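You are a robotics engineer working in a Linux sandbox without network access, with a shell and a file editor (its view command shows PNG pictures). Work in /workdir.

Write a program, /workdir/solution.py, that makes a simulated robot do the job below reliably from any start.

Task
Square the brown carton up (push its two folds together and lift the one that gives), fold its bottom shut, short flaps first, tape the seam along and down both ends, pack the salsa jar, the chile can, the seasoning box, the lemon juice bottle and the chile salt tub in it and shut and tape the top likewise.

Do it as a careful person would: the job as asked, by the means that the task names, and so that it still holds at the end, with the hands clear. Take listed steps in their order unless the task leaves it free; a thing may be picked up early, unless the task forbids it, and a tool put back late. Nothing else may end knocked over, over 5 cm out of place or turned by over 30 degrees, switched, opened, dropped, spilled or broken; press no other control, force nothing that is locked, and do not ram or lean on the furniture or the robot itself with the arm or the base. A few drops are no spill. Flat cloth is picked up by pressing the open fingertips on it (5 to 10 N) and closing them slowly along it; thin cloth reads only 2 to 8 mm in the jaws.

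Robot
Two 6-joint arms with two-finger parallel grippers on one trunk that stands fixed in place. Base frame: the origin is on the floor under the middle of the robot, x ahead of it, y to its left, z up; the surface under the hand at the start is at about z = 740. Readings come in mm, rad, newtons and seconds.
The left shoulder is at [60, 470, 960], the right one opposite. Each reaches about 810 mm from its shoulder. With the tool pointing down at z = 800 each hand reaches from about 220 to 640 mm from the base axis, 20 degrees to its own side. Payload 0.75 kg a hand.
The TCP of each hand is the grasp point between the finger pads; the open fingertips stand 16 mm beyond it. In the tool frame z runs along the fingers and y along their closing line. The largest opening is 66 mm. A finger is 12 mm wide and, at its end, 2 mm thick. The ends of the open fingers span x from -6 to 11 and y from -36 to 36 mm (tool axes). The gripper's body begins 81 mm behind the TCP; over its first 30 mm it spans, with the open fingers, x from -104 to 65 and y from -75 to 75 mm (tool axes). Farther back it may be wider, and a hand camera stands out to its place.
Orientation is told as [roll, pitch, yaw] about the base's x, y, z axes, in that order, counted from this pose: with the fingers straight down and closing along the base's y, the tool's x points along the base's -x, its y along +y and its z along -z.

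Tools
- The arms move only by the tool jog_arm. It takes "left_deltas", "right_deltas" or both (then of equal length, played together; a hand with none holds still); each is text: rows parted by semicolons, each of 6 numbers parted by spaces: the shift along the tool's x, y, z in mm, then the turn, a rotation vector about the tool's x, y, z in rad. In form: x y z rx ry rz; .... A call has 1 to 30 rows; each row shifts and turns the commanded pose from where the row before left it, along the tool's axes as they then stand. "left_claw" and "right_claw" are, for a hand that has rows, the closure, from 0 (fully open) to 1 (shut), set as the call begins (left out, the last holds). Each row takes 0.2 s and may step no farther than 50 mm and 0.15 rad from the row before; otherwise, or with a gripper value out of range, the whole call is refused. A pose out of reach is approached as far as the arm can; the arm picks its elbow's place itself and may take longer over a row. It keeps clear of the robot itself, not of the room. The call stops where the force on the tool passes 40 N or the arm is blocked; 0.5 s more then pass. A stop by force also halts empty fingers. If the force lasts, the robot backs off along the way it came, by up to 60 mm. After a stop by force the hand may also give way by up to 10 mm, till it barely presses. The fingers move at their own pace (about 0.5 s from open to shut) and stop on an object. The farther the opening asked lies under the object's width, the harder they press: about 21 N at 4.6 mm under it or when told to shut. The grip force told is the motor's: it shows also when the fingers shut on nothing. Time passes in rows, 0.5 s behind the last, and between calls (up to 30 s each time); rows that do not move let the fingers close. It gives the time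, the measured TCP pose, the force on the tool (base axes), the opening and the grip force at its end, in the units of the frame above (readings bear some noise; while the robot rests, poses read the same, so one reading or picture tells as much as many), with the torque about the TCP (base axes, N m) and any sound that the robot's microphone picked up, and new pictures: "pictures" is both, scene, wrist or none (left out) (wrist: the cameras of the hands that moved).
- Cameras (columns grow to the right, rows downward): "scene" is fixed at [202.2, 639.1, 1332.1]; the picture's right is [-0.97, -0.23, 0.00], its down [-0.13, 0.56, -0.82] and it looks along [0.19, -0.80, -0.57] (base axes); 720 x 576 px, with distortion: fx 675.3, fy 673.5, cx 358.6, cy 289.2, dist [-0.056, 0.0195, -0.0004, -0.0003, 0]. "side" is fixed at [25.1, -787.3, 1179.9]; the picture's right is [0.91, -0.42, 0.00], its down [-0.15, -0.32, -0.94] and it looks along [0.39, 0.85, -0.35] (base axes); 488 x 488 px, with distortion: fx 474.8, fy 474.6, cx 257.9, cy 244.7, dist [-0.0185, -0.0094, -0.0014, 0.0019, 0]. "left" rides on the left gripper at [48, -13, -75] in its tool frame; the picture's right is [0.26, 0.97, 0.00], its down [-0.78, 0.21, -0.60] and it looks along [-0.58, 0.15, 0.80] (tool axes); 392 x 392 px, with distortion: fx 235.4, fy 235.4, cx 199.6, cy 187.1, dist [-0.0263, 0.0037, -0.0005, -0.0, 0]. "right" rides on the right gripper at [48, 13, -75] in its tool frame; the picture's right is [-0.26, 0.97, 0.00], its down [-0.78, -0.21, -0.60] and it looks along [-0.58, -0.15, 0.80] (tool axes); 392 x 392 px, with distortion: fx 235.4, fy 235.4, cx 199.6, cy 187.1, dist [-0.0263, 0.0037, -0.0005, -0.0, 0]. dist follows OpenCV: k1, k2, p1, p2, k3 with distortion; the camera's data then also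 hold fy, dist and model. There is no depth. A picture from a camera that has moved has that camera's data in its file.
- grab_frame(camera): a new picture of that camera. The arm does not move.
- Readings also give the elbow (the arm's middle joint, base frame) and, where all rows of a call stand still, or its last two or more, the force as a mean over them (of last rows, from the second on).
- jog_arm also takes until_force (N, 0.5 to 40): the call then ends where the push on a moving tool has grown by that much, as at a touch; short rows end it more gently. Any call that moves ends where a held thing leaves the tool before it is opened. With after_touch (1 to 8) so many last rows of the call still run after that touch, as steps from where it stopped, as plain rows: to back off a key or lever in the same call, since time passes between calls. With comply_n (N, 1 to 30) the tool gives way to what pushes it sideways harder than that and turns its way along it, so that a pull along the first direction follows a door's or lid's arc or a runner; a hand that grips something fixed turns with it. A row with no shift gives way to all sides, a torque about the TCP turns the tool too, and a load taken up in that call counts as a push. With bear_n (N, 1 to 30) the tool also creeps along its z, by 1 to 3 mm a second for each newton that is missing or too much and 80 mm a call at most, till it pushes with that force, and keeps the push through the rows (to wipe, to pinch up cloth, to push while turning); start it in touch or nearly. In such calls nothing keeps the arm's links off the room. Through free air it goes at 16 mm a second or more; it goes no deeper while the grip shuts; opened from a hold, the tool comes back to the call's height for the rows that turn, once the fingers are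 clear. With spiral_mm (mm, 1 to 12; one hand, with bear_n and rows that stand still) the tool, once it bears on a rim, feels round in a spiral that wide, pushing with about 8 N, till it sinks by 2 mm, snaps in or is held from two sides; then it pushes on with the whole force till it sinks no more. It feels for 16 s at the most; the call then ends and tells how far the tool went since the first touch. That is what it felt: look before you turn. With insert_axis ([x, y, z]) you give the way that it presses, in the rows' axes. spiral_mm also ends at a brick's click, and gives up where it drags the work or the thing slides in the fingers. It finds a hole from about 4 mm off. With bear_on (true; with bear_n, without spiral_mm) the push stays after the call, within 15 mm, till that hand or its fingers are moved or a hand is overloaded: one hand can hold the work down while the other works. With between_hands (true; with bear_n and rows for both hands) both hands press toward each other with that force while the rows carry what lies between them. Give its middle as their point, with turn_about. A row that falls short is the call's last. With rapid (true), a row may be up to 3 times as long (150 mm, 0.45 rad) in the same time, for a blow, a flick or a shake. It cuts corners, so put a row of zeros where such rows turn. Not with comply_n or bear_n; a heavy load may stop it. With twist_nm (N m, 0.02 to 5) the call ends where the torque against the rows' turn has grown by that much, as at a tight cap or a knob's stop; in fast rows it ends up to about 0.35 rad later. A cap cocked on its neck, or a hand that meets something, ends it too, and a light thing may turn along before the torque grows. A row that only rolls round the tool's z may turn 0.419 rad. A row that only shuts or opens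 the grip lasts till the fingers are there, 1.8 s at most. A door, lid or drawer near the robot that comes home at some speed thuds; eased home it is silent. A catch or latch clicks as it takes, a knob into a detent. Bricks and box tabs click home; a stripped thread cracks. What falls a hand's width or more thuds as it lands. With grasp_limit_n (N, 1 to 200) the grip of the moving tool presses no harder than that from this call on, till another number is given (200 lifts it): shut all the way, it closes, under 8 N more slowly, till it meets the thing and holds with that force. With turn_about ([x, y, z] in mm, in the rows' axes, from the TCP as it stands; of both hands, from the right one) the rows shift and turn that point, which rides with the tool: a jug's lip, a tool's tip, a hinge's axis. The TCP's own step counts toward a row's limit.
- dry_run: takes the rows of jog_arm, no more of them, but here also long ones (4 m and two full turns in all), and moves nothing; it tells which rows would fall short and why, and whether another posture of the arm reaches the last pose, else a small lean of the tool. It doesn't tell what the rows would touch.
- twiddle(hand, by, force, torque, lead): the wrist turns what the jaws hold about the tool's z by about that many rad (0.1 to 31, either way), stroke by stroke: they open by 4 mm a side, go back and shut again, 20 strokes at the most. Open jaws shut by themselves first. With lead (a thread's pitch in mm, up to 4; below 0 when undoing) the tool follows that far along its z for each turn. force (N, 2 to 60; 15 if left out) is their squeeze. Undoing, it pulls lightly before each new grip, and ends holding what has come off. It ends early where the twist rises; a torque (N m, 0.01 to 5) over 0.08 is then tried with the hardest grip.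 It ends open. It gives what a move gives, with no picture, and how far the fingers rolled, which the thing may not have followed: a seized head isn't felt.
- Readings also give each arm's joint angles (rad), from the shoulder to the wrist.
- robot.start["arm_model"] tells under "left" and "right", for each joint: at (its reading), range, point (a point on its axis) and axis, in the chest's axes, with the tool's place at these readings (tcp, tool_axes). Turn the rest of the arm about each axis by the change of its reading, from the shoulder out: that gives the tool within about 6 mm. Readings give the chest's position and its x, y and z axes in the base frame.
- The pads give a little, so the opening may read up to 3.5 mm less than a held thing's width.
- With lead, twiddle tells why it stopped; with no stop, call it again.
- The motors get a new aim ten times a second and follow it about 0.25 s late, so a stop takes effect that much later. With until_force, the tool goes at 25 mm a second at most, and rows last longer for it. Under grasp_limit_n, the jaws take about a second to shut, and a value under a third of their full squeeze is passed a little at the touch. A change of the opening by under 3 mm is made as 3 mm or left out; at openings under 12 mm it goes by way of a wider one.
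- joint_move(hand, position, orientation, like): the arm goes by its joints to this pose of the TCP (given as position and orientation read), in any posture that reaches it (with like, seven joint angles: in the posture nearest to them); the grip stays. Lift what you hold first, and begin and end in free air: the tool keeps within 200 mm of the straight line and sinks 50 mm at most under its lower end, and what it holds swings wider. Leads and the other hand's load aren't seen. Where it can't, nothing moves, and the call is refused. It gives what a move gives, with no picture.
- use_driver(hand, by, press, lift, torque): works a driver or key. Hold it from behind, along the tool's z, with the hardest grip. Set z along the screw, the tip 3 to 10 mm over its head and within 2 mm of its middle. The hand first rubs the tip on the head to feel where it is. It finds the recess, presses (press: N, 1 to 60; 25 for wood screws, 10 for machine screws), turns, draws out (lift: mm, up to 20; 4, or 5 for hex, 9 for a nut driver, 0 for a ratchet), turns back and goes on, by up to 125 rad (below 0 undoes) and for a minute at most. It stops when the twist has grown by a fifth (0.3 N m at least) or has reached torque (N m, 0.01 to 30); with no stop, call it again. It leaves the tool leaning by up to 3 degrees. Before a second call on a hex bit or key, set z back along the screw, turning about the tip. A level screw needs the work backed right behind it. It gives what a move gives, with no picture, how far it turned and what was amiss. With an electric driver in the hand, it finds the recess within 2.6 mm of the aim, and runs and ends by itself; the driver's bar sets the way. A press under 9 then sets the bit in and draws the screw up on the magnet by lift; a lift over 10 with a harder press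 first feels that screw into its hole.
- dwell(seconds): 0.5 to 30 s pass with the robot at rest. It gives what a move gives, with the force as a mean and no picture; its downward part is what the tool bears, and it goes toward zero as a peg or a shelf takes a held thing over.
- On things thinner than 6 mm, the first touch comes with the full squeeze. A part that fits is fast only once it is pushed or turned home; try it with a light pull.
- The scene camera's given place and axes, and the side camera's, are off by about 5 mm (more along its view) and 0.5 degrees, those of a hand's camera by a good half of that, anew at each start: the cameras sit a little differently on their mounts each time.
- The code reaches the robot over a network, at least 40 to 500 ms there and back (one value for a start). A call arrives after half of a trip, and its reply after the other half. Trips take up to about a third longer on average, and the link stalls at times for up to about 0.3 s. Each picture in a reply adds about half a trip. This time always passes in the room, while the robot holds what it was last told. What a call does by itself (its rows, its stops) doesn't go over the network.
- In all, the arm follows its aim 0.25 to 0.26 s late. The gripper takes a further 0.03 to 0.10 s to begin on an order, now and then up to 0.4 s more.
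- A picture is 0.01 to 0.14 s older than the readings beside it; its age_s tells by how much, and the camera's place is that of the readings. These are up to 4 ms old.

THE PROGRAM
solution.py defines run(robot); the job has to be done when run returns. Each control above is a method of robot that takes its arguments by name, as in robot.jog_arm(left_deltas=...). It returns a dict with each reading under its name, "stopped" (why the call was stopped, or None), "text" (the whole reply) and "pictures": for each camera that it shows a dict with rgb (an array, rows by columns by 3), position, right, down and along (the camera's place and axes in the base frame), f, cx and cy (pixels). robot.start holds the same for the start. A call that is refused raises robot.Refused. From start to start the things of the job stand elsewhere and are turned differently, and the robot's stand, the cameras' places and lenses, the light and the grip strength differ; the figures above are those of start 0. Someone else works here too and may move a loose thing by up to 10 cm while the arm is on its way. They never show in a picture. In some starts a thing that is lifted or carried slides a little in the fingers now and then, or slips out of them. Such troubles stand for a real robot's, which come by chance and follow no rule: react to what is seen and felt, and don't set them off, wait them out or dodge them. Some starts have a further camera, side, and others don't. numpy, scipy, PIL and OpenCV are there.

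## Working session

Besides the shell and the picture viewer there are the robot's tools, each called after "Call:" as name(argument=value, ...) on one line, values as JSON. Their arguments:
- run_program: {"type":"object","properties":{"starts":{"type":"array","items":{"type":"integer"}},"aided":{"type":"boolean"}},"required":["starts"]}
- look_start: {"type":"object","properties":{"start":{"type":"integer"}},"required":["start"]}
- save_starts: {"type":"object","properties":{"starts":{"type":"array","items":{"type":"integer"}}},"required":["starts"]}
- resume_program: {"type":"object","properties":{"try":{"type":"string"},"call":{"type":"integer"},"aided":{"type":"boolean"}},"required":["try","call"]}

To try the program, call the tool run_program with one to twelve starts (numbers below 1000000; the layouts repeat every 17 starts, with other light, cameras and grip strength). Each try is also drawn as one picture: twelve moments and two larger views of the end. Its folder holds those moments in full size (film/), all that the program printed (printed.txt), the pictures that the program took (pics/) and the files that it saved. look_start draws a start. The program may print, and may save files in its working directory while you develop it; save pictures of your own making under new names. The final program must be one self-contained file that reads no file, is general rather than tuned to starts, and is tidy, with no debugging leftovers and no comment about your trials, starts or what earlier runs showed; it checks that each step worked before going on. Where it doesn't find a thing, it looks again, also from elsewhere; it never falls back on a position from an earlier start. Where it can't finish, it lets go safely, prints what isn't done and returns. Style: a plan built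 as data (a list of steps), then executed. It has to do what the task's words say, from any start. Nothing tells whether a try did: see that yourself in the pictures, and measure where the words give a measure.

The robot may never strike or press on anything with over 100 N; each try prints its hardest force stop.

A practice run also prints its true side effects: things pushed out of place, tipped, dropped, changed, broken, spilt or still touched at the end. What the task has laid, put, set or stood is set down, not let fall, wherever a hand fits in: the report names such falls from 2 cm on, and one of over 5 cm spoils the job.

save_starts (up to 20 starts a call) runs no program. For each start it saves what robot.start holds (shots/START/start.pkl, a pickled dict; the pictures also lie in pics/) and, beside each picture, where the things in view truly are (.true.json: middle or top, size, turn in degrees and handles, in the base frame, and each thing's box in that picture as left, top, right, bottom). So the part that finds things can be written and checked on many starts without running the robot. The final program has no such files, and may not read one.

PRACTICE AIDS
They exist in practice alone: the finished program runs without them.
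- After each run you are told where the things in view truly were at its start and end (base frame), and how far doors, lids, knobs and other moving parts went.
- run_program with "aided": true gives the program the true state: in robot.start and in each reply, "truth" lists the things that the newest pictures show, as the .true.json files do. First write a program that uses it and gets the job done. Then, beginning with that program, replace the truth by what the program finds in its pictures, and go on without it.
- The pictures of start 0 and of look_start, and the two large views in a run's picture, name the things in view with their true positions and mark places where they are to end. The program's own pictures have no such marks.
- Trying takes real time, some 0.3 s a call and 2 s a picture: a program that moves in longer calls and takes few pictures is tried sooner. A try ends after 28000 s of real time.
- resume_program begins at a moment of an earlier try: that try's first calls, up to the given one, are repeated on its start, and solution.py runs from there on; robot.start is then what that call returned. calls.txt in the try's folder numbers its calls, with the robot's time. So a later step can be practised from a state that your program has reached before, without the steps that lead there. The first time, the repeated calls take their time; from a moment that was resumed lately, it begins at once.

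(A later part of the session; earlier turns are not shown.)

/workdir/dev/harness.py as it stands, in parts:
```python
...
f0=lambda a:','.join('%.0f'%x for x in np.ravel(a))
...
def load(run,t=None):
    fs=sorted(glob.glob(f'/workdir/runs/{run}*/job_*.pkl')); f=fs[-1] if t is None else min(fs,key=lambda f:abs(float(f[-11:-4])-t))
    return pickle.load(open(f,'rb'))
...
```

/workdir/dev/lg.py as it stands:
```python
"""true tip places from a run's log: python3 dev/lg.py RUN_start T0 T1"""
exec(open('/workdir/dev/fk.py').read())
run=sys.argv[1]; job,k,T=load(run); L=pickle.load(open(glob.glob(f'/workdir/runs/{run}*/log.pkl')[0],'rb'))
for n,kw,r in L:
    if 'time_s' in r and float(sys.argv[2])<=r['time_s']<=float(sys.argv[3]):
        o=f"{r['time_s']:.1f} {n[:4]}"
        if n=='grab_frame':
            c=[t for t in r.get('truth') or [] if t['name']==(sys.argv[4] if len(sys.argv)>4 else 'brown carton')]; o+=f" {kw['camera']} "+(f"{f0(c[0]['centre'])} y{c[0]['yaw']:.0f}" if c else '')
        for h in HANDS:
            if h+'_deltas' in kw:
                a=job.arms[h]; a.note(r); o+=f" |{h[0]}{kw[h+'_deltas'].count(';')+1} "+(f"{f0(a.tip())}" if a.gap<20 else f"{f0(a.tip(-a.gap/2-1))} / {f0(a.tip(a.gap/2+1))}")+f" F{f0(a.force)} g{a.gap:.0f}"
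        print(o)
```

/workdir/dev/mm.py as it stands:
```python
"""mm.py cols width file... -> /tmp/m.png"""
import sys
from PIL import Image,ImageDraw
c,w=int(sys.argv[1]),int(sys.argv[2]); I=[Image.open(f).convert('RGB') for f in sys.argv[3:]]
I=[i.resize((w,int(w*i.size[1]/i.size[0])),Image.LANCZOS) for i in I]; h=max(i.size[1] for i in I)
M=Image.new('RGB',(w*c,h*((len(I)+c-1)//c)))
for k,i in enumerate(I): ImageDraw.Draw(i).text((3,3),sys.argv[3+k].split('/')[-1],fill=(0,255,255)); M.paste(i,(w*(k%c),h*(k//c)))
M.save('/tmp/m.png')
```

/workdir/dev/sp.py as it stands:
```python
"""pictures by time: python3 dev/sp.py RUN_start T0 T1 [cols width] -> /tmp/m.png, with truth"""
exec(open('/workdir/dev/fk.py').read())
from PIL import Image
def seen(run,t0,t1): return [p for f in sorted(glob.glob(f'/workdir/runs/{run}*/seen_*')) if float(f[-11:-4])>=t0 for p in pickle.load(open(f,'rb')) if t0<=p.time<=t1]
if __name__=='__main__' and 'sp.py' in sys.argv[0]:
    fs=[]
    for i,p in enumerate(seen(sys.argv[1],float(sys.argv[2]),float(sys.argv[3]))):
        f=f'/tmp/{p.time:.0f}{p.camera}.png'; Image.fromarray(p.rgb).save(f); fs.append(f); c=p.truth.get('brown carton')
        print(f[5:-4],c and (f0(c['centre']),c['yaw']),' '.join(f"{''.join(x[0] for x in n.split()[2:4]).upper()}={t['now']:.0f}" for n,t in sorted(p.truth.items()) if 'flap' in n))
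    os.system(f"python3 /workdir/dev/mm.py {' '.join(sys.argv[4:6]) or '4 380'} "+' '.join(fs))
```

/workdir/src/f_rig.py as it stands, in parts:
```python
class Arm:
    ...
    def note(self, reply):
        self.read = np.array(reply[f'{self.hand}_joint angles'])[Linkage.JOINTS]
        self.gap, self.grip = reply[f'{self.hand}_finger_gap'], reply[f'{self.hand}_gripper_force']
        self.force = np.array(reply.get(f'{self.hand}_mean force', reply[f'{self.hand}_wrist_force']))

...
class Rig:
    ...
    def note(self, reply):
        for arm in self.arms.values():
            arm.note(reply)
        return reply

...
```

Call:
run_program(starts=[13,14,15,16], aided=true)

```text
start 13: the program ran to its end; ended at 1125 s after 609 calls; force stops 0; side effects: none; picture: runs/121_start13/film.png
truly, at the start (base frame, mm): brown carton middle [293.0, 91.0, 742.0], turned -96.0 degrees; salsa jar middle [285.0, 310.0, 778.0], turned 124.0 degrees; brown carton inside top [246.0, 96.0, 813.0], turned -96.0 degrees; chile can middle [414.0, 347.0, 770.0], turned -179.0 degrees; seasoning box middle [489.0, 265.0, 779.0], turned 150.0 degrees; lemon juice bottle middle [494.0, 31.0, 782.0], turned -63.0 degrees; chile salt tub middle [511.0, -116.0, 781.0], turned -100.0 degrees; pressing plate middle [396.0, -607.0, 762.0], turned -90.0 degrees; tall press post middle [230.0, -627.0, 790.0], turned -90.0 degrees; tall press post middle [230.0, -531.0, 790.0], turned -90.0 degrees; short press post middle [230.0, -579.0, 778.0], turned -90.0 degrees; short press post middle [230.0, -675.0, 778.0], turned -90.0 degrees; press lever middle [399.0, -463.0, 751.0], turned -90.0 degrees; bamboo stake middle [592.0, 520.0, 852.0], turned -90.0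 degrees; post holder middle [230.0, -603.0, 750.0], turned -90.0 degrees; white pit collar middle [441.0, 580.0, 749.0], turned -90.0 degrees
truly, at the end (base frame, mm): brown carton middle [389.0, -2.0, 795.0], turned -92.0 degrees; salsa jar middle [275.0, -44.0, 785.0], turned 170.0 degrees; brown carton inside top [317.0, 1.0, 748.0], turned -92.0 degrees; chile can middle [283.0, 47.0, 777.0], turned 138.0 degrees; seasoning box middle [343.0, -3.0, 782.0], turned -3.0 degrees; lemon juice bottle middle [358.0, -61.0, 789.0], turned -87.0 degrees; chile salt tub middle [357.0, 57.0, 788.0], turned -123.0 degrees; brown carton left top flap middle [320.0, 71.0, 844.0], turned to 90.0 degrees (shut 90.0, open 0.0); brown carton front top flap middle [353.0, 0.0, 848.0], turned to 90.3 degrees (shut 90.0, open 0.0); brown carton back top flap middle [281.0, 0.0, 848.0], turned to 90.3 degrees (shut 90.0, open 0.0); brown carton right top flap middle [314.0, -71.0, 844.0], turned to 90.0 degrees (shut 90.0, open 0.0); red tape gun middle [359.0, -228.0, 769.0], turned 4.0 degrees; brown carton right wall middle [313.0, -107.0, 795.0], turned to 88.9 degrees (shut 90.0, open 0.0); brown carton left wall middle [321.0, 107.0, 795.0], turned to 88.9 degrees (shut 90.0, open 0.0); brown carton back wall middle [245.0, 1.0, 795.0], turned to 91.1 degrees (shut 90.0, open 0.0); brown carton left bottom flap middle [320.0, 71.0, 745.0], turned to 89.7 degrees (shut 90.0, open 0.0)
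truly, parts that move: brown carton left wall turns from 90 (shut) to 0 (open) degrees: 2 at the start, 2 to 135 on the way, 88.9 at the end; brown carton left top flap turns from 90 (shut) to 0 (open) degrees: 0 at the start, -49.8 to 98.2 on the way, 90 at the end; brown carton left bottom flap turns from 90 (shut) to 0 (open) degrees: 0 at the start, 0 to 162 on the way, 89.7 at the end; brown carton front top flap turns from 90 (shut) to 0 (open) degrees: 0 at the start, -0.3 to 90.3 on the way, 90.3 at the end; brown carton back top flap turns from 90 (shut) to 0 (open) degrees: 0 at the start, -1.9 to 90.4 on the way, 90.3 at the end; brown carton front bottom flap turns from 90 (shut) to 0 (open) degrees: 0 at the start, 0 to 90.3 on the way, 90 at the end; brown carton right top flap turns from 90 (shut) to 0 (open) degrees: -0 at the start, -50.3 to 98 on the way, 90 at the end; brown carton right wall turns from 90 (shut) to 0 (open) degrees: 2 at the start, 2 to 135 on the way, 88.9 at the end

0:45 1:0 2:111 3:17 4:39 5:24 6:26 7:23 8:37 9:22 10:18 11:94 12:39 13:96 14:28 15:13 16:37 17:36 18:42 19:34 20:45 21:16 22:29 23:23 24:98 25:38 26:95

start 14: the program ran to its end; ended at 1342 s after 866 calls; force stops 0; side effects: none; picture: runs/121_start14/film.png
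truly, at the start (base frame, mm): brown carton middle [353.0, -3.0, 742.0], turned -94.0 degrees; salsa jar middle [268.0, 252.0, 778.0], turned 36.0 degrees; brown carton inside top [306.0, 1.0, 813.0], turned -94.0 degrees; chile can middle [548.0, 206.0, 770.0], turned -91.0 degrees; seasoning box middle [560.0, 72.0, 779.0], turned 2.0 degrees; lemon juice bottle middle [546.0, -39.0, 782.0], turned 98.0 degrees; chile salt tub middle [576.0, -147.0, 781.0], turned 159.0 degrees; brown carton back wall middle [342.0, -143.0, 751.0], turned to 178.0 degrees (shut 90.0, open 0.0); brown carton back bottom flap middle [254.0, -136.0, 751.0], turned to 0.0 degrees (shut 90.0, open 0.0); brown carton right wall middle [340.0, -178.0, 744.0], turned to 2.0 degrees (shut 90.0, open 0.0); brown carton back top flap middle [431.0, -149.0, 751.0], turned to 0.0 degrees (shut 90.0, open 0.0); brown carton left wall middle [355.0, 32.0, 748.0], turned to 2.0 degrees (shut 90.0, open 0.0); brown carton front bottom flap middle [264.0, 4.0, 742.0], turned to 0.0 degrees (shut 90.0, open 0.0); brown carton right bottom flap middle [255.0, -171.0, 744.0], turned to -0.0 degrees (shut 90.0, open 0.0); brown carton left bottom flap middle [271.0, 38.0, 748.0], turned to 0.0 degrees (shut 90.0, open 0.0); brown carton front top flap middle [441.0, -10.0, 742.0], turned to 0.0 degrees (shut 90.0, open 0.0)
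truly, at the end (base frame, mm): brown carton middle [384.0, -7.0, 795.0], turned -95.0 degrees; red tape gun middle [396.0, -317.0, 789.0], turned -15.0 degrees; brown carton right top flap middle [305.0, -72.0, 844.0], turned to 90.0 degrees (shut 90.0, open 0.0); brown carton left top flap middle [319.0, 70.0, 844.0], turned to 90.0 degrees (shut 90.0, open 0.0); brown carton right wall middle [302.0, -107.0, 795.0], turned to 89.0 degrees (shut 90.0, open 0.0); brown carton left wall middle [322.0, 105.0, 795.0], turned to 89.0 degrees (shut 90.0, open 0.0); brown carton back top flap middle [276.0, 1.0, 848.0], turned to 90.3 degrees (shut 90.0, open 0.0); brown carton front top flap middle [348.0, -3.0, 848.0], turned to 90.3 degrees (shut 90.0, open 0.0); tall press post middle [280.0, -631.0, 790.0], turned -90.0 degrees; white pit collar middle [491.0, 480.0, 749.0], turned -90.0 degrees; brown carton back wall middle [240.0, 5.0, 795.0], turned to 91.0 degrees (shut 90.0, open 0.0); yellow pit collar middle [441.0, 565.0, 749.0], turned -90.0 degrees; press lever middle [449.0, -563.0, 751.0], turned -90.0 degrees; bamboo stake middle [642.0, 420.0, 852.0], turned -90.0 degrees; short press post middle [280.0, -679.0, 778.0], turned -90.0 degrees
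truly, parts that move: brown carton back wall turns from 90 (shut) to 0 (open) degrees: 178 at the start, 45 to 178 on the way, 91 at the end; brown carton back bottom flap turns from 90 (shut) to 0 (open) degrees: 0 at the start, -15.1 to 90.3 on the way, 90 at the end; brown carton right wall turns from 90 (shut) to 0 (open) degrees: 2 at the start, 2 to 135 on the way, 89 at the end; brown carton back top flap turns from 90 (shut) to 0 (open) degrees: 0 at the start, -2.5 to 90.4 on the way, 90.3 at the end; brown carton left wall turns from 90 (shut) to 0 (open) degrees: 2 at the start, 2 to 135 on the way, 89 at the end; brown carton front bottom flap turns from 90 (shut) to 0 (open) degrees: 0 at the start, -0.3 to 90.3 on the way, 90 at the end; brown carton right bottom flap turns from 90 (shut) to 0 (open) degrees: -0 at the start, -0 to 160.3 on the way, 89.7 at the end; brown carton left bottom flap turns from 90 (shut) to 0 (open) degrees: 0 at the start, 0 to 162 on the way, 89.7 at the end
  STOP 328.0 stopped in row 12 (right hand): the held thing left the tool; the commanded pose is now the measured one
  !! l_tape:187, in tape_half / l_tape:73, in take_gun / f_rig:183, in go / f_rig:149, in play / 
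  !! t=328 C 231,2,864 y-89 t90 a=89 BB=45 FB=46 LB=87 RB=87
Trouble in the step "tape half of the bottom": the arm was stopped: stopped in row 12 (right hand): the held thing left the tool; the commanded pose is now the measured o
  STOP 726.2 stopped in row 5 (left hand): the force on the tool changed by as much as was asked; the commanded pose now lies on the row's line, as far along as th
  STOP 764.7 stopped in row 8 (right hand): the force on the tool changed by as much as was asked; the commanded pose now lies on the row's line, as far along as t
  STOP 1077.7 stopped in row 6 (right hand): the held thing left the tool; the commanded pose is now the measured one
  !! l_tape:192, in tape_half / l_tape:92, in lay_gun / f_rig:183, in go / f_rig:149, in play / 
  !! t=1078 C 384,-7,795 y-95 t90 a=89 BT=90 FT=90 LT=90 RT=90 jar 267,-44,785 can 278,47,777 box 337,-11,782 bottle 345,-57,789 tub 357,55,788
Trouble in the step "tape the other half of the top": the arm was stopped: stopped in row 6 (right hand): the held thing left the tool; the commanded pose is now the meas
Trouble in the step "tape the other half of the top": the tape gun was not found
Trouble in the step "tape the other half of the top": the tape gun was not found
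Trouble in the step "tape the other half of the top": the tape gun was not found
FAILED 26 tape the other half of the top
 AssertionError
 t=1341 C 384,-7,795 y-95 t90 a=89 BT=90 FT=90 LT=90 RT=90
0:41 1:0 2:79 3:27 4:26 5:22 6:24 7:23 8:36 9:20 10:18 11:129 12:37 13:90 14:27 15:24 16:33 17:38 18:38 19:41 20:38 21:16 22:28 23:22 24:90 25:36

start 15: the program ran to its end; ended at 993 s after 588 calls; force stops 0; side effects: none; picture: runs/121_start15/film.png
truly, at the start (base frame, mm): brown carton middle [323.0, 37.0, 742.0], turned -81.0 degrees; salsa jar middle [410.0, 206.0, 778.0], turned -170.0 degrees; brown carton inside top [276.0, 30.0, 813.0], turned -81.0 degrees; chile can middle [498.0, 251.0, 770.0], turned -94.0 degrees; seasoning box middle [531.0, 76.0, 779.0], turned -138.0 degrees; lemon juice bottle middle [528.0, -172.0, 782.0], turned -79.0 degrees; chile salt tub middle [565.0, -30.0, 781.0], turned -125.0 degrees; tall press post middle [280.0, -727.0, 790.0], turned -90.0 degrees; tall press post middle [280.0, -631.0, 790.0], turned -90.0 degrees; short press post middle [280.0, -679.0, 778.0], turned -90.0 degrees; short press post middle [280.0, -775.0, 778.0], turned -90.0 degrees; pressing plate middle [446.0, -707.0, 762.0], turned -90.0 degrees; post holder middle [280.0, -703.0, 750.0], turned -90.0 degrees; press lever middle [449.0, -563.0, 751.0], turned -90.0 degrees; brown carton left wall middle [317.0, 72.0, 748.0], turned to 2.0 degrees (shut 90.0, open 0.0); brown carton left top flap middle [401.0, 85.0, 748.0], turned to 0.0 degrees (shut 90.0, open 0.0)
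truly, at the end (base frame, mm): brown carton middle [383.0, -6.0, 795.0], turned -96.0 degrees; salsa jar middle [276.0, 52.0, 785.0], turned 47.0 degrees; brown carton inside top [311.0, 1.0, 748.0], turned -96.0 degrees; chile can middle [265.0, -41.0, 777.0], turned 0.0 degrees; seasoning box middle [336.0, 1.0, 782.0], turned 174.0 degrees; lemon juice bottle middle [358.0, 53.0, 789.0], turned -155.0 degrees; chile salt tub middle [344.0, -55.0, 788.0], turned 177.0 degrees; brown carton left top flap middle [318.0, 72.0, 844.0], turned to 90.0 degrees (shut 90.0, open 0.0); brown carton back top flap middle [275.0, 5.0, 848.0], turned to 90.3 degrees (shut 90.0, open 0.0); brown carton front top flap middle [347.0, -2.0, 848.0], turned to 90.3 degrees (shut 90.0, open 0.0); red tape gun middle [410.0, -331.0, 769.0], turned 6.0 degrees; brown carton right top flap middle [304.0, -70.0, 844.0], turned to 90.0 degrees (shut 90.0, open 0.0); brown carton left wall middle [322.0, 107.0, 795.0], turned to 89.9 degrees (shut 90.0, open 0.0); brown carton right wall middle [301.0, -105.0, 795.0], turned to 89.9 degrees (shut 90.0, open 0.0); brown carton back wall middle [240.0, 8.0, 795.0], turned to 90.1 degrees (shut 90.0, open 0.0); brown carton left bottom flap middle [318.0, 72.0, 745.0], turned to 89.7 degrees (shut 90.0, open 0.0)
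truly, parts that move: brown carton left wall turns from 90 (shut) to 0 (open) degrees: 2 at the start, 2 to 135 on the way, 89.9 at the end; brown carton left top flap turns from 90 (shut) to 0 (open) degrees: 0 at the start, -49.7 to 96.7 on the way, 90 at the end; brown carton right bottom flap turns from 90 (shut) to 0 (open) degrees: -0 at the start, -0 to 158.3 on the way, 89.7 at the end; brown carton right wall turns from 90 (shut) to 0 (open) degrees: 2 at the start, 2 to 135 on the way, 89.9 at the end; brown carton back bottom flap turns from 90 (shut) to 0 (open) degrees: 0 at the start, -14 to 90.3 on the way, 90 at the end; brown carton back wall turns from 90 (shut) to 0 (open) degrees: 178 at the start, 45 to 178 on the way, 90.1 at the end; brown carton right top flap turns from 90 (shut) to 0 (open) degrees: -0 at the start, -49.7 to 98 on the way, 90 at the end; brown carton back top flap turns from 90 (shut) to 0 (open) degrees: 0 at the start, -2.7 to 90.4 on the way, 90.3 at the end
  STOP 720.4 stopped in row 8 (right hand): the force on the tool changed by as much as was asked; the commanded pose now lies on the row's line, as far along as t
0:40 1:0 2:60 3:31 4:31 5:21 6:24 7:22 8:34 9:20 10:18 11:86 12:36 13:88 14:28 15:12 16:34 17:31 18:40 19:34 20:38 21:15 22:28 23:15 24:84 25:37 26:86

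start 16: the program ran to its end; ended at 1084 s after 650 calls; force stops 0; side effects: none; picture: runs/121_start16/film.png
truly, at the start (base frame, mm): brown carton middle [348.0, -35.0, 742.0], turned -109.0 degrees; salsa jar middle [342.0, 240.0, 778.0], turned 89.0 degrees; brown carton inside top [303.0, -19.0, 813.0], turned -109.0 degrees; chile can middle [301.0, 152.0, 770.0], turned 11.0 degrees; seasoning box middle [465.0, 170.0, 779.0], turned 12.0 degrees; lemon juice bottle middle [534.0, -74.0, 782.0], turned -9.0 degrees; chile salt tub middle [495.0, -201.0, 781.0], turned 15.0 degrees; brown carton left bottom flap middle [279.0, 27.0, 748.0], turned to 0.0 degrees (shut 90.0, open 0.0); brown carton left wall middle [359.0, -2.0, 748.0], turned to 2.0 degrees (shut 90.0, open 0.0); brown carton front bottom flap middle [264.0, -5.0, 742.0], turned to 0.0 degrees (shut 90.0, open 0.0); brown carton back bottom flap middle [218.0, -137.0, 751.0], turned to 0.0 degrees (shut 90.0, open 0.0); brown carton back wall middle [301.0, -167.0, 751.0], turned to 178.0 degrees (shut 90.0, open 0.0); brown carton right bottom flap middle [210.0, -172.0, 744.0], turned to -0.0 degrees (shut 90.0, open 0.0); brown carton left top flap middle [439.0, -30.0, 748.0], turned to 0.0 degrees (shut 90.0, open 0.0); brown carton right wall middle [290.0, -200.0, 744.0], turned to 2.0 degrees (shut 90.0, open 0.0); brown carton back top flap middle [385.0, -196.0, 751.0], turned to 0.0 degrees (shut 90.0, open 0.0)
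truly, at the end (base frame, mm): brown carton middle [386.0, 1.0, 795.0], turned -93.0 degrees; salsa jar middle [271.0, -41.0, 785.0], turned 56.0 degrees; chile can middle [276.0, 49.0, 777.0], turned -62.0 degrees; seasoning box middle [337.0, 1.0, 782.0], turned 178.0 degrees; lemon juice bottle middle [342.0, -57.0, 789.0], turned -63.0 degrees; chile salt tub middle [357.0, 55.0, 788.0], turned -109.0 degrees; brown carton left top flap middle [318.0, 74.0, 844.0], turned to 90.0 degrees (shut 90.0, open 0.0); brown carton back top flap middle [278.0, 2.0, 848.0], turned to 90.3 degrees (shut 90.0, open 0.0); brown carton front top flap middle [350.0, 3.0, 848.0], turned to 90.3 degrees (shut 90.0, open 0.0); brown carton right top flap middle [309.0, -69.0, 844.0], turned to 90.0 degrees (shut 90.0, open 0.0); red tape gun middle [361.0, -381.0, 769.0], turned 6.0 degrees; brown carton left wall middle [319.0, 109.0, 795.0], turned to 88.0 degrees (shut 90.0, open 0.0); brown carton right wall middle [309.0, -104.0, 795.0], turned to 88.0 degrees (shut 90.0, open 0.0); brown carton back wall middle [242.0, 4.0, 795.0], turned to 92.0 degrees (shut 90.0, open 0.0); brown carton left bottom flap middle [318.0, 74.0, 745.0], turned to 89.7 degrees (shut 90.0, open 0.0); brown carton back bottom flap middle [278.0, 2.0, 742.0], turned to 90.0 degrees (shut 90.0, open 0.0)
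truly, parts that move: brown carton left bottom flap turns from 90 (shut) to 0 (open) degrees: 0 at the start, 0 to 160.9 on the way, 89.7 at the end; brown carton left wall turns from 90 (shut) to 0 (open) degrees: 2 at the start, 2 to 135 on the way, 88 at the end; brown carton front bottom flap turns from 90 (shut) to 0 (open) degrees: 0 at the start, 0 to 90.3 on the way, 90 at the end; brown carton back bottom flap turns from 90 (shut) to 0 (open) degrees: 0 at the start, -14.3 to 90.3 on the way, 90 at the end; brown carton back wall turns from 90 (shut) to 0 (open) degrees: 178 at the start, 45 to 178 on the way, 92 at the end; brown carton right bottom flap turns from 90 (shut) to 0 (open) degrees: -0 at the start, -0 to 161.7 on the way, 89.7 at the end; brown carton left top flap turns from 90 (shut) to 0 (open) degrees: 0 at the start, -49.3 to 98.1 on the way, 90 at the end; brown carton right wall turns from 90 (shut) to 0 (open) degrees: 2 at the start, 2 to 135 on the way, 88 at the end
  STOP 88.9 stopped in row 8 (left hand): the force on the tool changed by as much as was asked; the commanded pose now lies on the row's line, as far along as th
  not taped
0:40 1:0 2:77 3:26 4:26 5:20 6:24 7:22 8:34 9:19 10:16 11:85 12:36 13:174 14:26 15:12 16:33 17:36 18:39 19:38 20:32 21:15 22:27 23:21 24:86 25:35 26:85
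```

```bash
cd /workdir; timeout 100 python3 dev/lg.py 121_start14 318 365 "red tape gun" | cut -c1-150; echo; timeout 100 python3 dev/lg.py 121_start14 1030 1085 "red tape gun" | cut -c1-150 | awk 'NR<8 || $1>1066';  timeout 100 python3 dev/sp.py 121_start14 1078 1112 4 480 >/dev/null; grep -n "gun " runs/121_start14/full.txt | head
```

```text
319.8 jog_ |r8 288,-392,858 / 281,-325,859 F9,3,-2 g66
321.4 jog_ |r3 320,-390,807 / 313,-322,807 F2,0,4 g66
322.9 jog_ |r4 320,-389,757 / 313,-322,756 F2,1,4 g66
324.4 jog_ |r3 318,-368,756 / 316,-344,755 F4,1,6 g22
328.0 jog_ |r19 347,-355,903 F-1,-1,0 g0
330.8 jog_ |r9 350,-355,1010 F1,1,-6 g0
332.5 jog_ |l5 271,294,1039 / 272,361,1039 F7,-5,3 g66
333.4 join
334.6 jog_ |r3 273,-328,1047 F7,4,3 g0
335.6 join
336.5 join
338.7 jog_ |l5 298,162,1155 / 297,214,1112 F-5,2,-5 g66 |r5 299,-210,1100 / 302,-156,1142 F-8,-3,-5 g66
350.6 jog_ |l5 272,298,1047 / 272,366,1047 F7,-4,4 g66
352.5 jog_ |r6 473,-449,977 / 444,-395,1006 F-14,2,-4 g66
356.3 jog_ |l2 270,297,1046 / 269,365,1046 F-2,2,-0 g66
357.6 jog_ |r3 431,-520,996 / 412,-465,1032 F14,-4,1 g66
359.4 jog_ |r4 346,-521,999 / 319,-465,1026 F8,-2,3 g66
361.7 jog_ |r5 264,-437,854 / 257,-369,854 F1,-0,5 g66
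363.4 jog_ |r3 292,-430,807 / 285,-362,807 F2,-0,4 g66
364.2 jog_ |r1 294,-432,808 / 287,-364,808 F7,2,-4 g66

1032.5 jog_ |l7 351,65,928 / 283,70,928 F1,-1,4 g66
1033.4 jog_ |l1 349,70,923 / 282,76,923 F4,-5,-4 g66
1034.3 jog_ |l1 349,68,926 / 281,74,926 F1,-3,-6 g66
1035.8 jog_ |l4 350,67,890 / 282,73,889 F-0,0,5 g66
1037.5 jog_ |l5 346,73,851 / 279,79,852 F-0,5,17 g66
1039.4 jog_ |r6 298,-114,1080 / 299,-95,1095 F-7,-7,-10 g22
1040.3 jog_ |r1 299,-115,1086 / 300,-96,1101 F4,4,-8 g22
1068.6 jog_ |r15 287,-225,1020 / 289,-205,1035 F-6,-9,-10 g23
1071.7 jog_ |r12 283,-292,1117 / 284,-276,1136 F1,2,-10 g23
1072.7 jog_ |l2 350,66,916 / 282,72,916 F0,-1,-7 g66
1075.8 jog_ |r11 486,-352,1015 / 483,-329,1015 F-9,-4,-7 g22
1077.7 jog_ |r13 481,-337,989 F-8,-3,-4 g0
1080.5 jog_ |l9 353,86,1006 / 286,92,1007 F1,-1,-6 g66
1081.6 jog_ |r2 491,-333,1026 F2,1,-5 g0
1082.5 join
22:  !! l_tape:187, in tape_half / l_tape:73, in take_gun / f_rig:183, in go / f_rig:149, in play / 
55:  !! l_tape:192, in tape_half / l_tape:92, in lay_gun / f_rig:183, in go / f_rig:149, in play / 
59:Trouble in the step "tape the other half of the top": the tape gun was not found
60:Trouble in the step "tape the other half of the top": the tape gun was not found
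61:Trouble in the step "tape the other half of the top": the tape gun was not found
```

View /tmp/m.png

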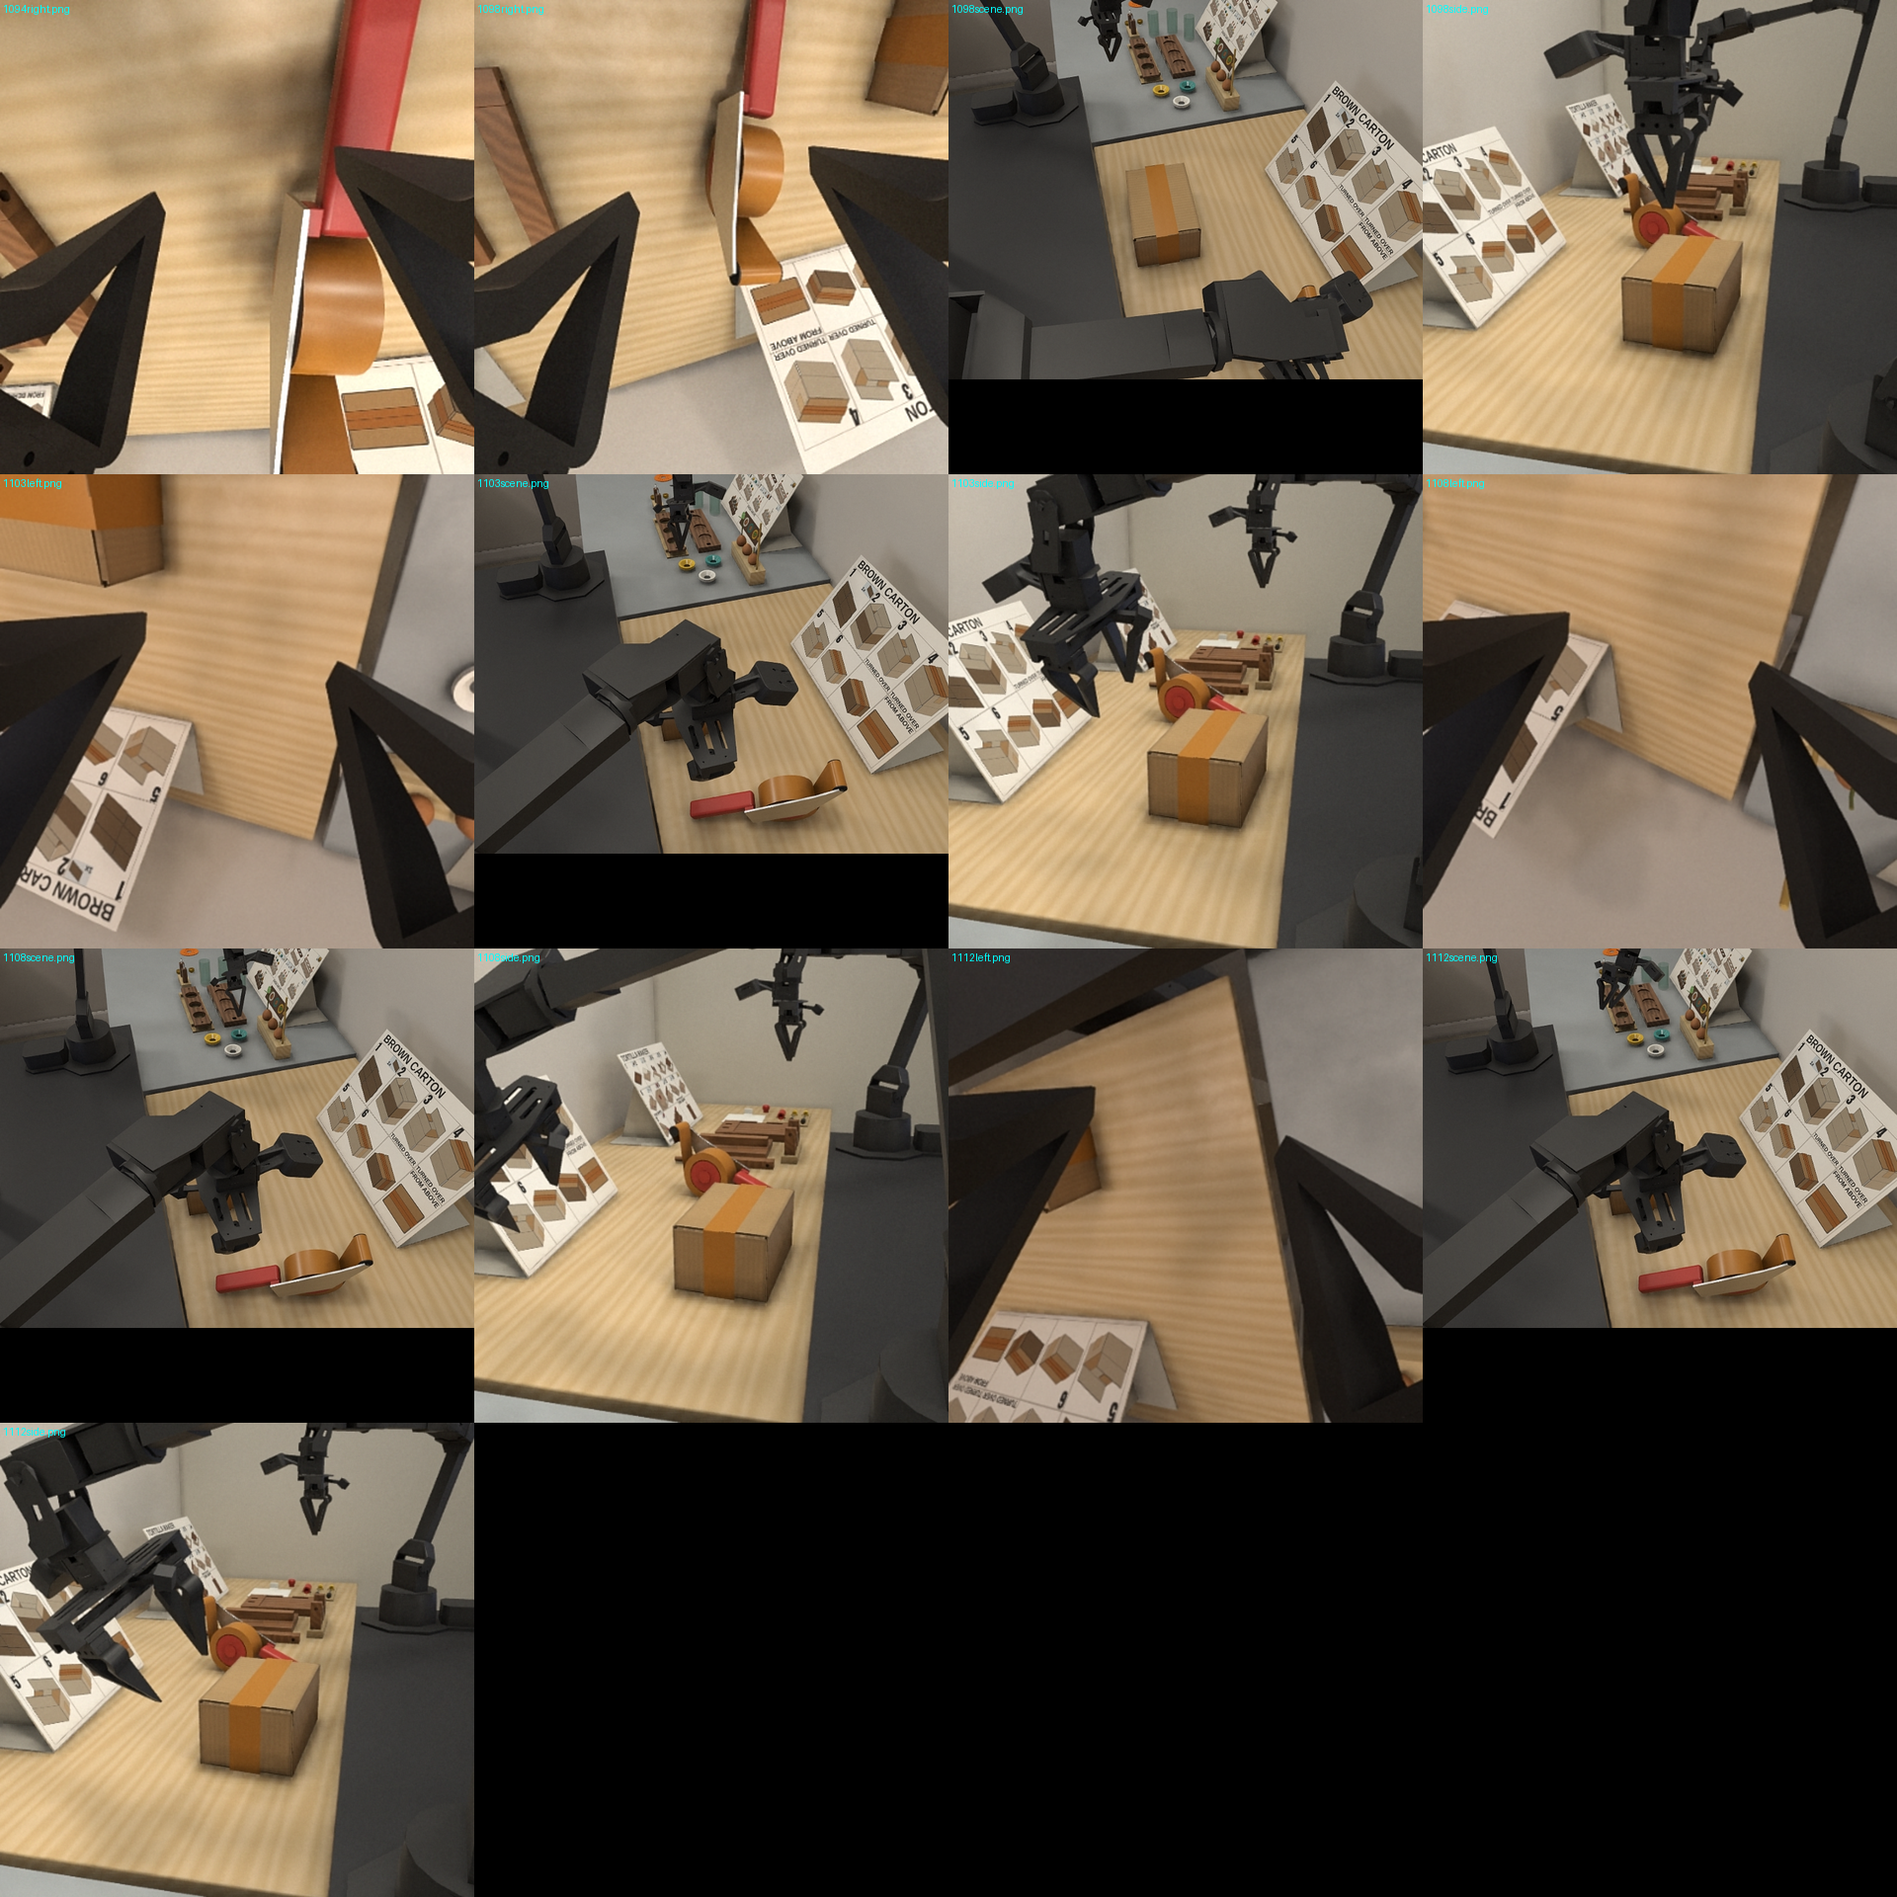

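```bash
cd /workdir && grep -H "left the tool; the commanded pose is now the measured one" runs/*/printed.txt runs/*/full.txt | grep STOP | cut -c1-110; cat > /tmp/a.py <<'E'
exec(open('/workdir/dev/fk.py').read())
for run in ('121_start14','121_start13','121_start15','121_start16','119_start10','119_start11','119_start12','118_start9'):
    job,k,T=load(run); L=[x for x in pickle.load(open(f'runs/{run}/log.pkl','rb')) if x[0]=='jog_arm']; a=job.arms['right']
    seats=[pickle.load(open(f,'rb')) for f in sorted(glob.glob(f'runs/{run}/job_*.pkl'))]
    print(run,[f0(j.gun.seat) for j,k,_ in seats if k in(12,14,25,27) or (k==26 and j is seats[-1][0])])
    for i,(n,kw,r) in enumerate(L):
        if kw.get('grasp_limit_n')==15 or (r['stopped'] and r['time_s']>1070 and run.endswith('14')):
            o=''
            for n2,k2,r2 in (L[i-2:i+2] if not r['stopped'] else L[i-1:i+1]):
                a.note(r2); o+=f" | {f0(a.tip())} F{f0(a.force)} T{f0(100*np.array(r2['right_ft_torque']))} g{a.gap:.1f} {a.grip:.0f}"
            print('  %.0f'%r['time_s'],o[:190])
E
timeout 300 python3 /tmp/a.py
```

```text
runs/064_start7/printed.txt:  STOP stopped in row 5 (right hand): the held thing left the tool; the commanded 
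runs/067_start24/printed.txt:  STOP stopped in row 5 (left hand): the held thing left the tool; the commanded 
runs/067_start7/printed.txt:  STOP stopped in row 5 (left hand): the held thing left the tool; the commanded p
runs/104_start0/printed.txt:  STOP 704.3 stopped in row 13 (right hand): the held thing left the tool; the com
runs/110_start4/printed.txt:  STOP 104.6 stopped in row 6 (left hand): the held thing left the tool; the comma
runs/110_start5/printed.txt:  STOP 56.9 stopped in row 3 (left hand): the held thing left the tool; the comman
runs/119_start10/printed.txt:  STOP 56.3 stopped in row 3 (left hand): the held thing left the tool; the comma
runs/119_start11/printed.txt:  STOP 92.2 stopped in row 5 (right hand): the held thing left the tool; the comm
runs/121_start14/printed.txt:  STOP 328.0 stopped in row 12 (right hand): the held thing left the tool; the co
runs/121_start14/printed.txt:  STOP 1077.7 stopped in row 6 (right hand): the held thing left the tool; the co
runs/121_start14/full.txt:  STOP 328.0 stopped in row 12 (right hand): the held thing left the tool; the comma
runs/121_start14/full.txt:  STOP 1077.7 stopped in row 6 (right hand): the held thing left the tool; the comma
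121_start14 ['2,8,10,-0,0,4', '0,8,11,-0,1,4', '-6,8,20,1,7,3', '2,8,16,0,-1,4']
  437  | 486,-335,1009 F1,-0,1 T-8,49,-3 g21.8 33 | 436,-343,957 F7,2,4 T-33,0,-1 g21.8 32 | 326,-352,795 F2,1,4 T-32,16,6 g22.0 16 | 321,-353,764 F2,1,4 T-34,13,13 g22.0 16
  563  | 487,-337,1011 F-0,0,1 T-9,45,-2 g21.8 33 | 437,-344,959 F7,3,5 T-40,-7,-4 g21.8 32 | 322,-354,794 F1,1,3 T-38,11,2 g22.0 15 | 318,-355,764 F3,-0,4 T-34,8,10 g22.0 16
  958  | 482,-336,1019 F-10,-4,-7 T-9,57,-3 g21.8 32 | 432,-344,968 F8,2,4 T-29,-15,-2 g21.8 32 | 315,-354,798 F1,-0,2 T-34,10,9 g22.0 15 | 310,-354,766 F-1,-1,9 T-28,19,0 g22.0 15
  1078  | 484,-341,1015 F-9,-4,-7 T-13,50,-1 g21.8 32 | 481,-337,989 F-8,-3,-4 T25,-29,2 g0.0 24
  1090  | 491,-333,1026 F2,1,-5 T0,-30,2 g0.0 25 | 427,-348,951 F10,3,0 T-5,34,-8 g0.0 25 | 311,-358,792 F1,2,4 T-22,25,8 g0.0 25 | 306,-360,761 F1,-1,6 T-12,30,-1 g0.0 25
121_start13 ['-1,8,13,-0,1,1', '-0,8,10,0,-1,2', '-1,8,7,0,0,-0', '-0,8,14,1,-1,2']
  444  | 432,-239,1013 F-0,-0,0 T-18,38,-5 g21.8 33 | 381,-248,959 F6,7,2 T-54,-18,-12 g21.8 32 | 266,-254,795 F1,0,3 T-42,3,-5 g22.0 15 | 260,-254,763 F1,2,4 T-39,4,3 g22.0 15
  579  | 431,-241,1012 F0,0,2 T-21,41,-6 g21.8 32 | 381,-247,954 F7,7,2 T-41,-22,-5 g21.8 33 | 269,-256,794 F2,1,4 T-39,-3,1 g22.0 16 | 264,-256,764 F1,1,3 T-33,2,-1 g22.0 16
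  980  | 433,-240,1007 F-8,-7,-6 T-22,41,-8 g21.8 32 | 385,-245,956 F6,6,5 T-69,-18,-11 g21.8 32 | 273,-253,795 F0,1,4 T-35,-3,4 g22.0 15 | 268,-251,765 F2,0,4 T-35,1,-2 g22.0 16
  1114  | 428,-242,1012 F-8,-6,-7 T-18,41,-7 g21.8 32 | 381,-246,960 F6,6,3 T-53,-14,-10 g21.8 33 | 267,-252,794 F1,0,3 T-39,1,2 g22.0 15 | 262,-253,764 F2,1,3 T-43,8,7 g22.0 15
121_start15 ['1,8,12,0,-1,2', '0,8,12,0,-3,2', '1,8,10,1,-2,2', '1,8,12,0,-2,3']
  379  | 485,-337,1016 F0,-0,0 T-9,44,-8 g21.8 32 | 433,-343,956 F8,3,3 T-30,7,-10 g21.8 32 | 320,-355,795 F1,0,4 T-35,14,11 g22.0 16 | 315,-355,764 F2,1,3 T-27,12,0 g22.0 15
  502  | 484,-340,1012 F-2,-1,0 T-18,49,-6 g21.8 32 | 433,-344,961 F8,3,4 T-27,3,-9 g21.8 33 | 321,-355,797 F1,-0,4 T-38,8,3 g22.0 16 | 317,-355,763 F0,0,3 T-24,17,0 g22.0 16
  861  | 486,-335,1012 F-9,-4,-6 T-16,49,-5 g21.8 33 | 436,-344,959 F8,2,1 T-7,-46,1 g21.8 33 | 323,-355,794 F0,1,4 T-37,14,-2 g22.0 15 | 317,-356,764 F1,0,4 T-28,15,-8 g22.0 15
  983  | 485,-339,1010 F-9,-4,-6 T-13,51,-9 g21.8 32 | 433,-345,961 F8,3,3 T-46,-1,-4 g21.8 32 | 320,-356,795 F1,0,3 T-33,14,7 g22.0 14 | 315,-356,765 F2,-0,4 T-31,14,3 g22.0 15
121_start16 ['0,8,13,0,-1,3', '-0,8,14,0,-1,4', '1,8,14,1,-2,3', '1,8,16,1,-2,4']
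  380  | 433,-389,1015 F1,-1,0 T-9,47,-6 g21.8 33 | 381,-398,962 F6,2,4 T-39,-21,0 g21.8 32 | 267,-407,795 F1,0,4 T-28,3,6 g22.1 16 | 263,-407,764 F2,-0,4 T-18,8,-4 g21.8 16
  502  | 432,-390,1019 F1,-0,1 T-12,38,-3 g21.8 33 | 382,-396,962 F7,2,5 T-39,-28,4 g21.8 32 | 268,-406,795 F2,1,5 T-26,4,3 g21.8 16 | 262,-407,764 F1,0,4 T-23,5,2 g21.8 16
  589  | 432,-391,1015 F0,-0,1 T-10,39,-4 g21.8 33 | 381,-396,960 F7,1,3 T-14,-48,1 g21.8 32 | 265,-408,794 F2,0,4 T-25,3,12 g21.8 15 | 262,-407,764 F1,0,4 T-25,4,10 g21.8 16
  955  | 427,-389,1014 F-9,-3,-8 T-12,41,-2 g21.8 32 | 382,-397,966 F7,1,4 T-22,-25,-5 g21.8 32 | 269,-407,796 F0,-1,5 T-25,5,12 g22.1 16 | 265,-406,766 F2,-0,4 T-22,6,10 g21.8 16
  1075  | 427,-391,1014 F-2,-1,-0 T-10,40,-3 g21.8 32 | 381,-396,965 F7,2,4 T-32,-47,8 g21.8 33 | 266,-407,795 F2,1,3 T-26,2,13 g21.8 16 | 262,-407,763 F2,0,3 T-29,5,15 g21.8 16
119_start10 ['1,8,16,1,0,3', '1,8,15,1,2,3', '1,8,16,1,1,2', '-2,8,16,1,2,4']
  456  | 434,-345,1018 F-0,-0,1 T-7,48,-3 g21.8 32 | 382,-353,961 F5,2,4 T-31,-32,-7 g21.8 32 | 266,-361,794 F0,0,4 T-36,5,3 g22.0 15 | 262,-361,762 F1,1,4 T-26,10,13 g22.0 15
  576  | 432,-346,1015 F-0,-0,0 T-6,45,-10 g21.8 32 | 382,-353,962 F7,2,5 T-44,-1,-15 g21.8 32 | 267,-359,796 F1,0,5 T-31,10,-1 g22.0 14 | 262,-359,765 F1,0,5 T-25,14,-6 g22.0 15
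  931  | 429,-347,1016 F-8,-4,-6 T-11,46,-3 g21.8 31 | 384,-352,967 F7,3,5 T-53,-6,-6 g21.8 32 | 268,-358,796 F0,1,5 T-31,12,2 g22.0 14 | 263,-359,764 F1,0,5 T-26,12,5 g22.0 15
  1050  | 429,-350,1018 F-8,-5,-7 T-7,54,-3 g21.8 31 | 382,-353,963 F5,2,4 T-38,-29,-11 g21.8 32 | 264,-360,793 F0,-0,5 T-30,15,6 g22.0 15 | 260,-360,763 F2,1,4 T-31,7,8 g22.0 15
119_start11 ['-2,8,15,1,1,5', '-1,8,14,1,1,5', '1,8,16,0,2,3', '0,8,13,1,1,5']
  514  | 431,-342,1017 F1,-0,1 T-5,53,-3 g21.7 32 | 383,-348,963 F6,3,6 T-61,-11,1 g21.7 32 | 267,-356,795 F1,0,4 T-32,15,15 g21.8 16 | 262,-355,764 F2,-0,4 T-24,19,-6 g21.8 16
  643  | 433,-342,1015 F-0,-1,1 T-6,53,-2 g21.7 32 | 383,-348,960 F7,3,4 T-50,-6,0 g21.8 32 | 267,-355,794 F1,0,4 T-22,21,-6 g21.8 16 | 262,-354,763 F-0,0,3 T-24,1,-3 g21.8 16
  1022  | 429,-343,1015 F-9,-4,-7 T-9,50,-4 g21.7 28 | 383,-347,964 F4,1,8 T-49,2,-9 g21.8 28 | 270,-352,795 F3,1,4 T-34,14,5 g21.8 16 | 265,-353,764 F2,0,5 T-28,18,-6 g21.8 15
  1147  | 435,-344,1014 F-9,-4,-7 T-7,45,-4 g21.7 32 | 383,-348,959 F6,3,5 T-42,-22,-5 g21.7 32 | 268,-355,794 F2,0,5 T-33,11,7 g21.8 16 | 263,-356,762 F2,-0,2 T-13,-5,3 g21.8 16
119_start12 ['2,8,11,0,-1,0', '-2,8,9,0,-0,1', '0,8,8,0,-1,-1', '0,8,8,0,-1,-1']
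  414  | 436,-339,1013 F-1,-1,1 T-8,41,-5 g21.6 33 | 388,-346,959 F5,2,7 T-44,-12,-15 g21.6 33 | 271,-354,793 F0,0,4 T-36,3,-9 g22.1 15 | 268,-354,762 F3,-0,4 T-30,7,10 g21.8 15
  552  | 436,-339,1008 F1,0,2 T-9,42,-7 g21.6 33 | 390,-345,957 F6,2,6 T-53,-8,-5 g21.6 32 | 279,-355,794 F2,1,3 T-35,5,4 g21.8 15 | 274,-353,763 F2,-1,3 T-36,3,16 g21.8 15
  968  | 437,-340,1008 F0,-1,2 T-13,42,-3 g21.6 32 | 387,-346,957 F4,2,6 T-57,-14,-1 g21.8 33 | 274,-356,793 F2,-0,3 T-34,8,12 g21.8 15 | 271,-355,763 F2,1,3 T-30,10,2 g21.8 15
118_start9 ['-8,8,12,2,2,3', '-10,8,11,2,1,4', '-11,8,10,1,4,3', '-11,8,10,2,3,4']
  396  | 481,-289,1012 F-3,-0,-1 T-15,42,-5 g21.8 23 | 429,-294,962 F7,5,3 T-49,-7,-8 g21.8 23 | 315,-303,795 F0,1,3 T-33,7,0 g22.0 14 | 310,-302,765 F3,0,3 T-27,10,2 g22.0 14
  522  | 479,-286,1011 F-1,-1,1 T-14,41,-6 g21.8 19 | 428,-295,957 F7,4,3 T-39,0,-10 g22.0 20 | 315,-303,794 F-1,0,3 T-32,-1,4 g22.0 14 | 311,-303,763 F1,1,4 T-37,9,5 g22.0 14
  891  | 478,-286,1008 F-9,-4,-5 T-15,45,-8 g21.8 20 | 432,-295,957 F7,4,3 T-37,-26,-1 g22.0 20 | 319,-305,794 F0,0,4 T-33,10,8 g22.0 14 | 313,-305,763 F-0,1,6 T-14,21,3 g22.0 14
  1015  | 478,-287,1009 F-10,-5,-6 T-14,46,-4 g21.8 20 | 431,-294,958 F7,2,-1 T2,-30,6 g21.8 20 | 320,-301,794 F0,1,2 T-43,5,4 g22.0 14 | 316,-301,764 F1,0,2 T-27,8,-4 g22.0 14
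```

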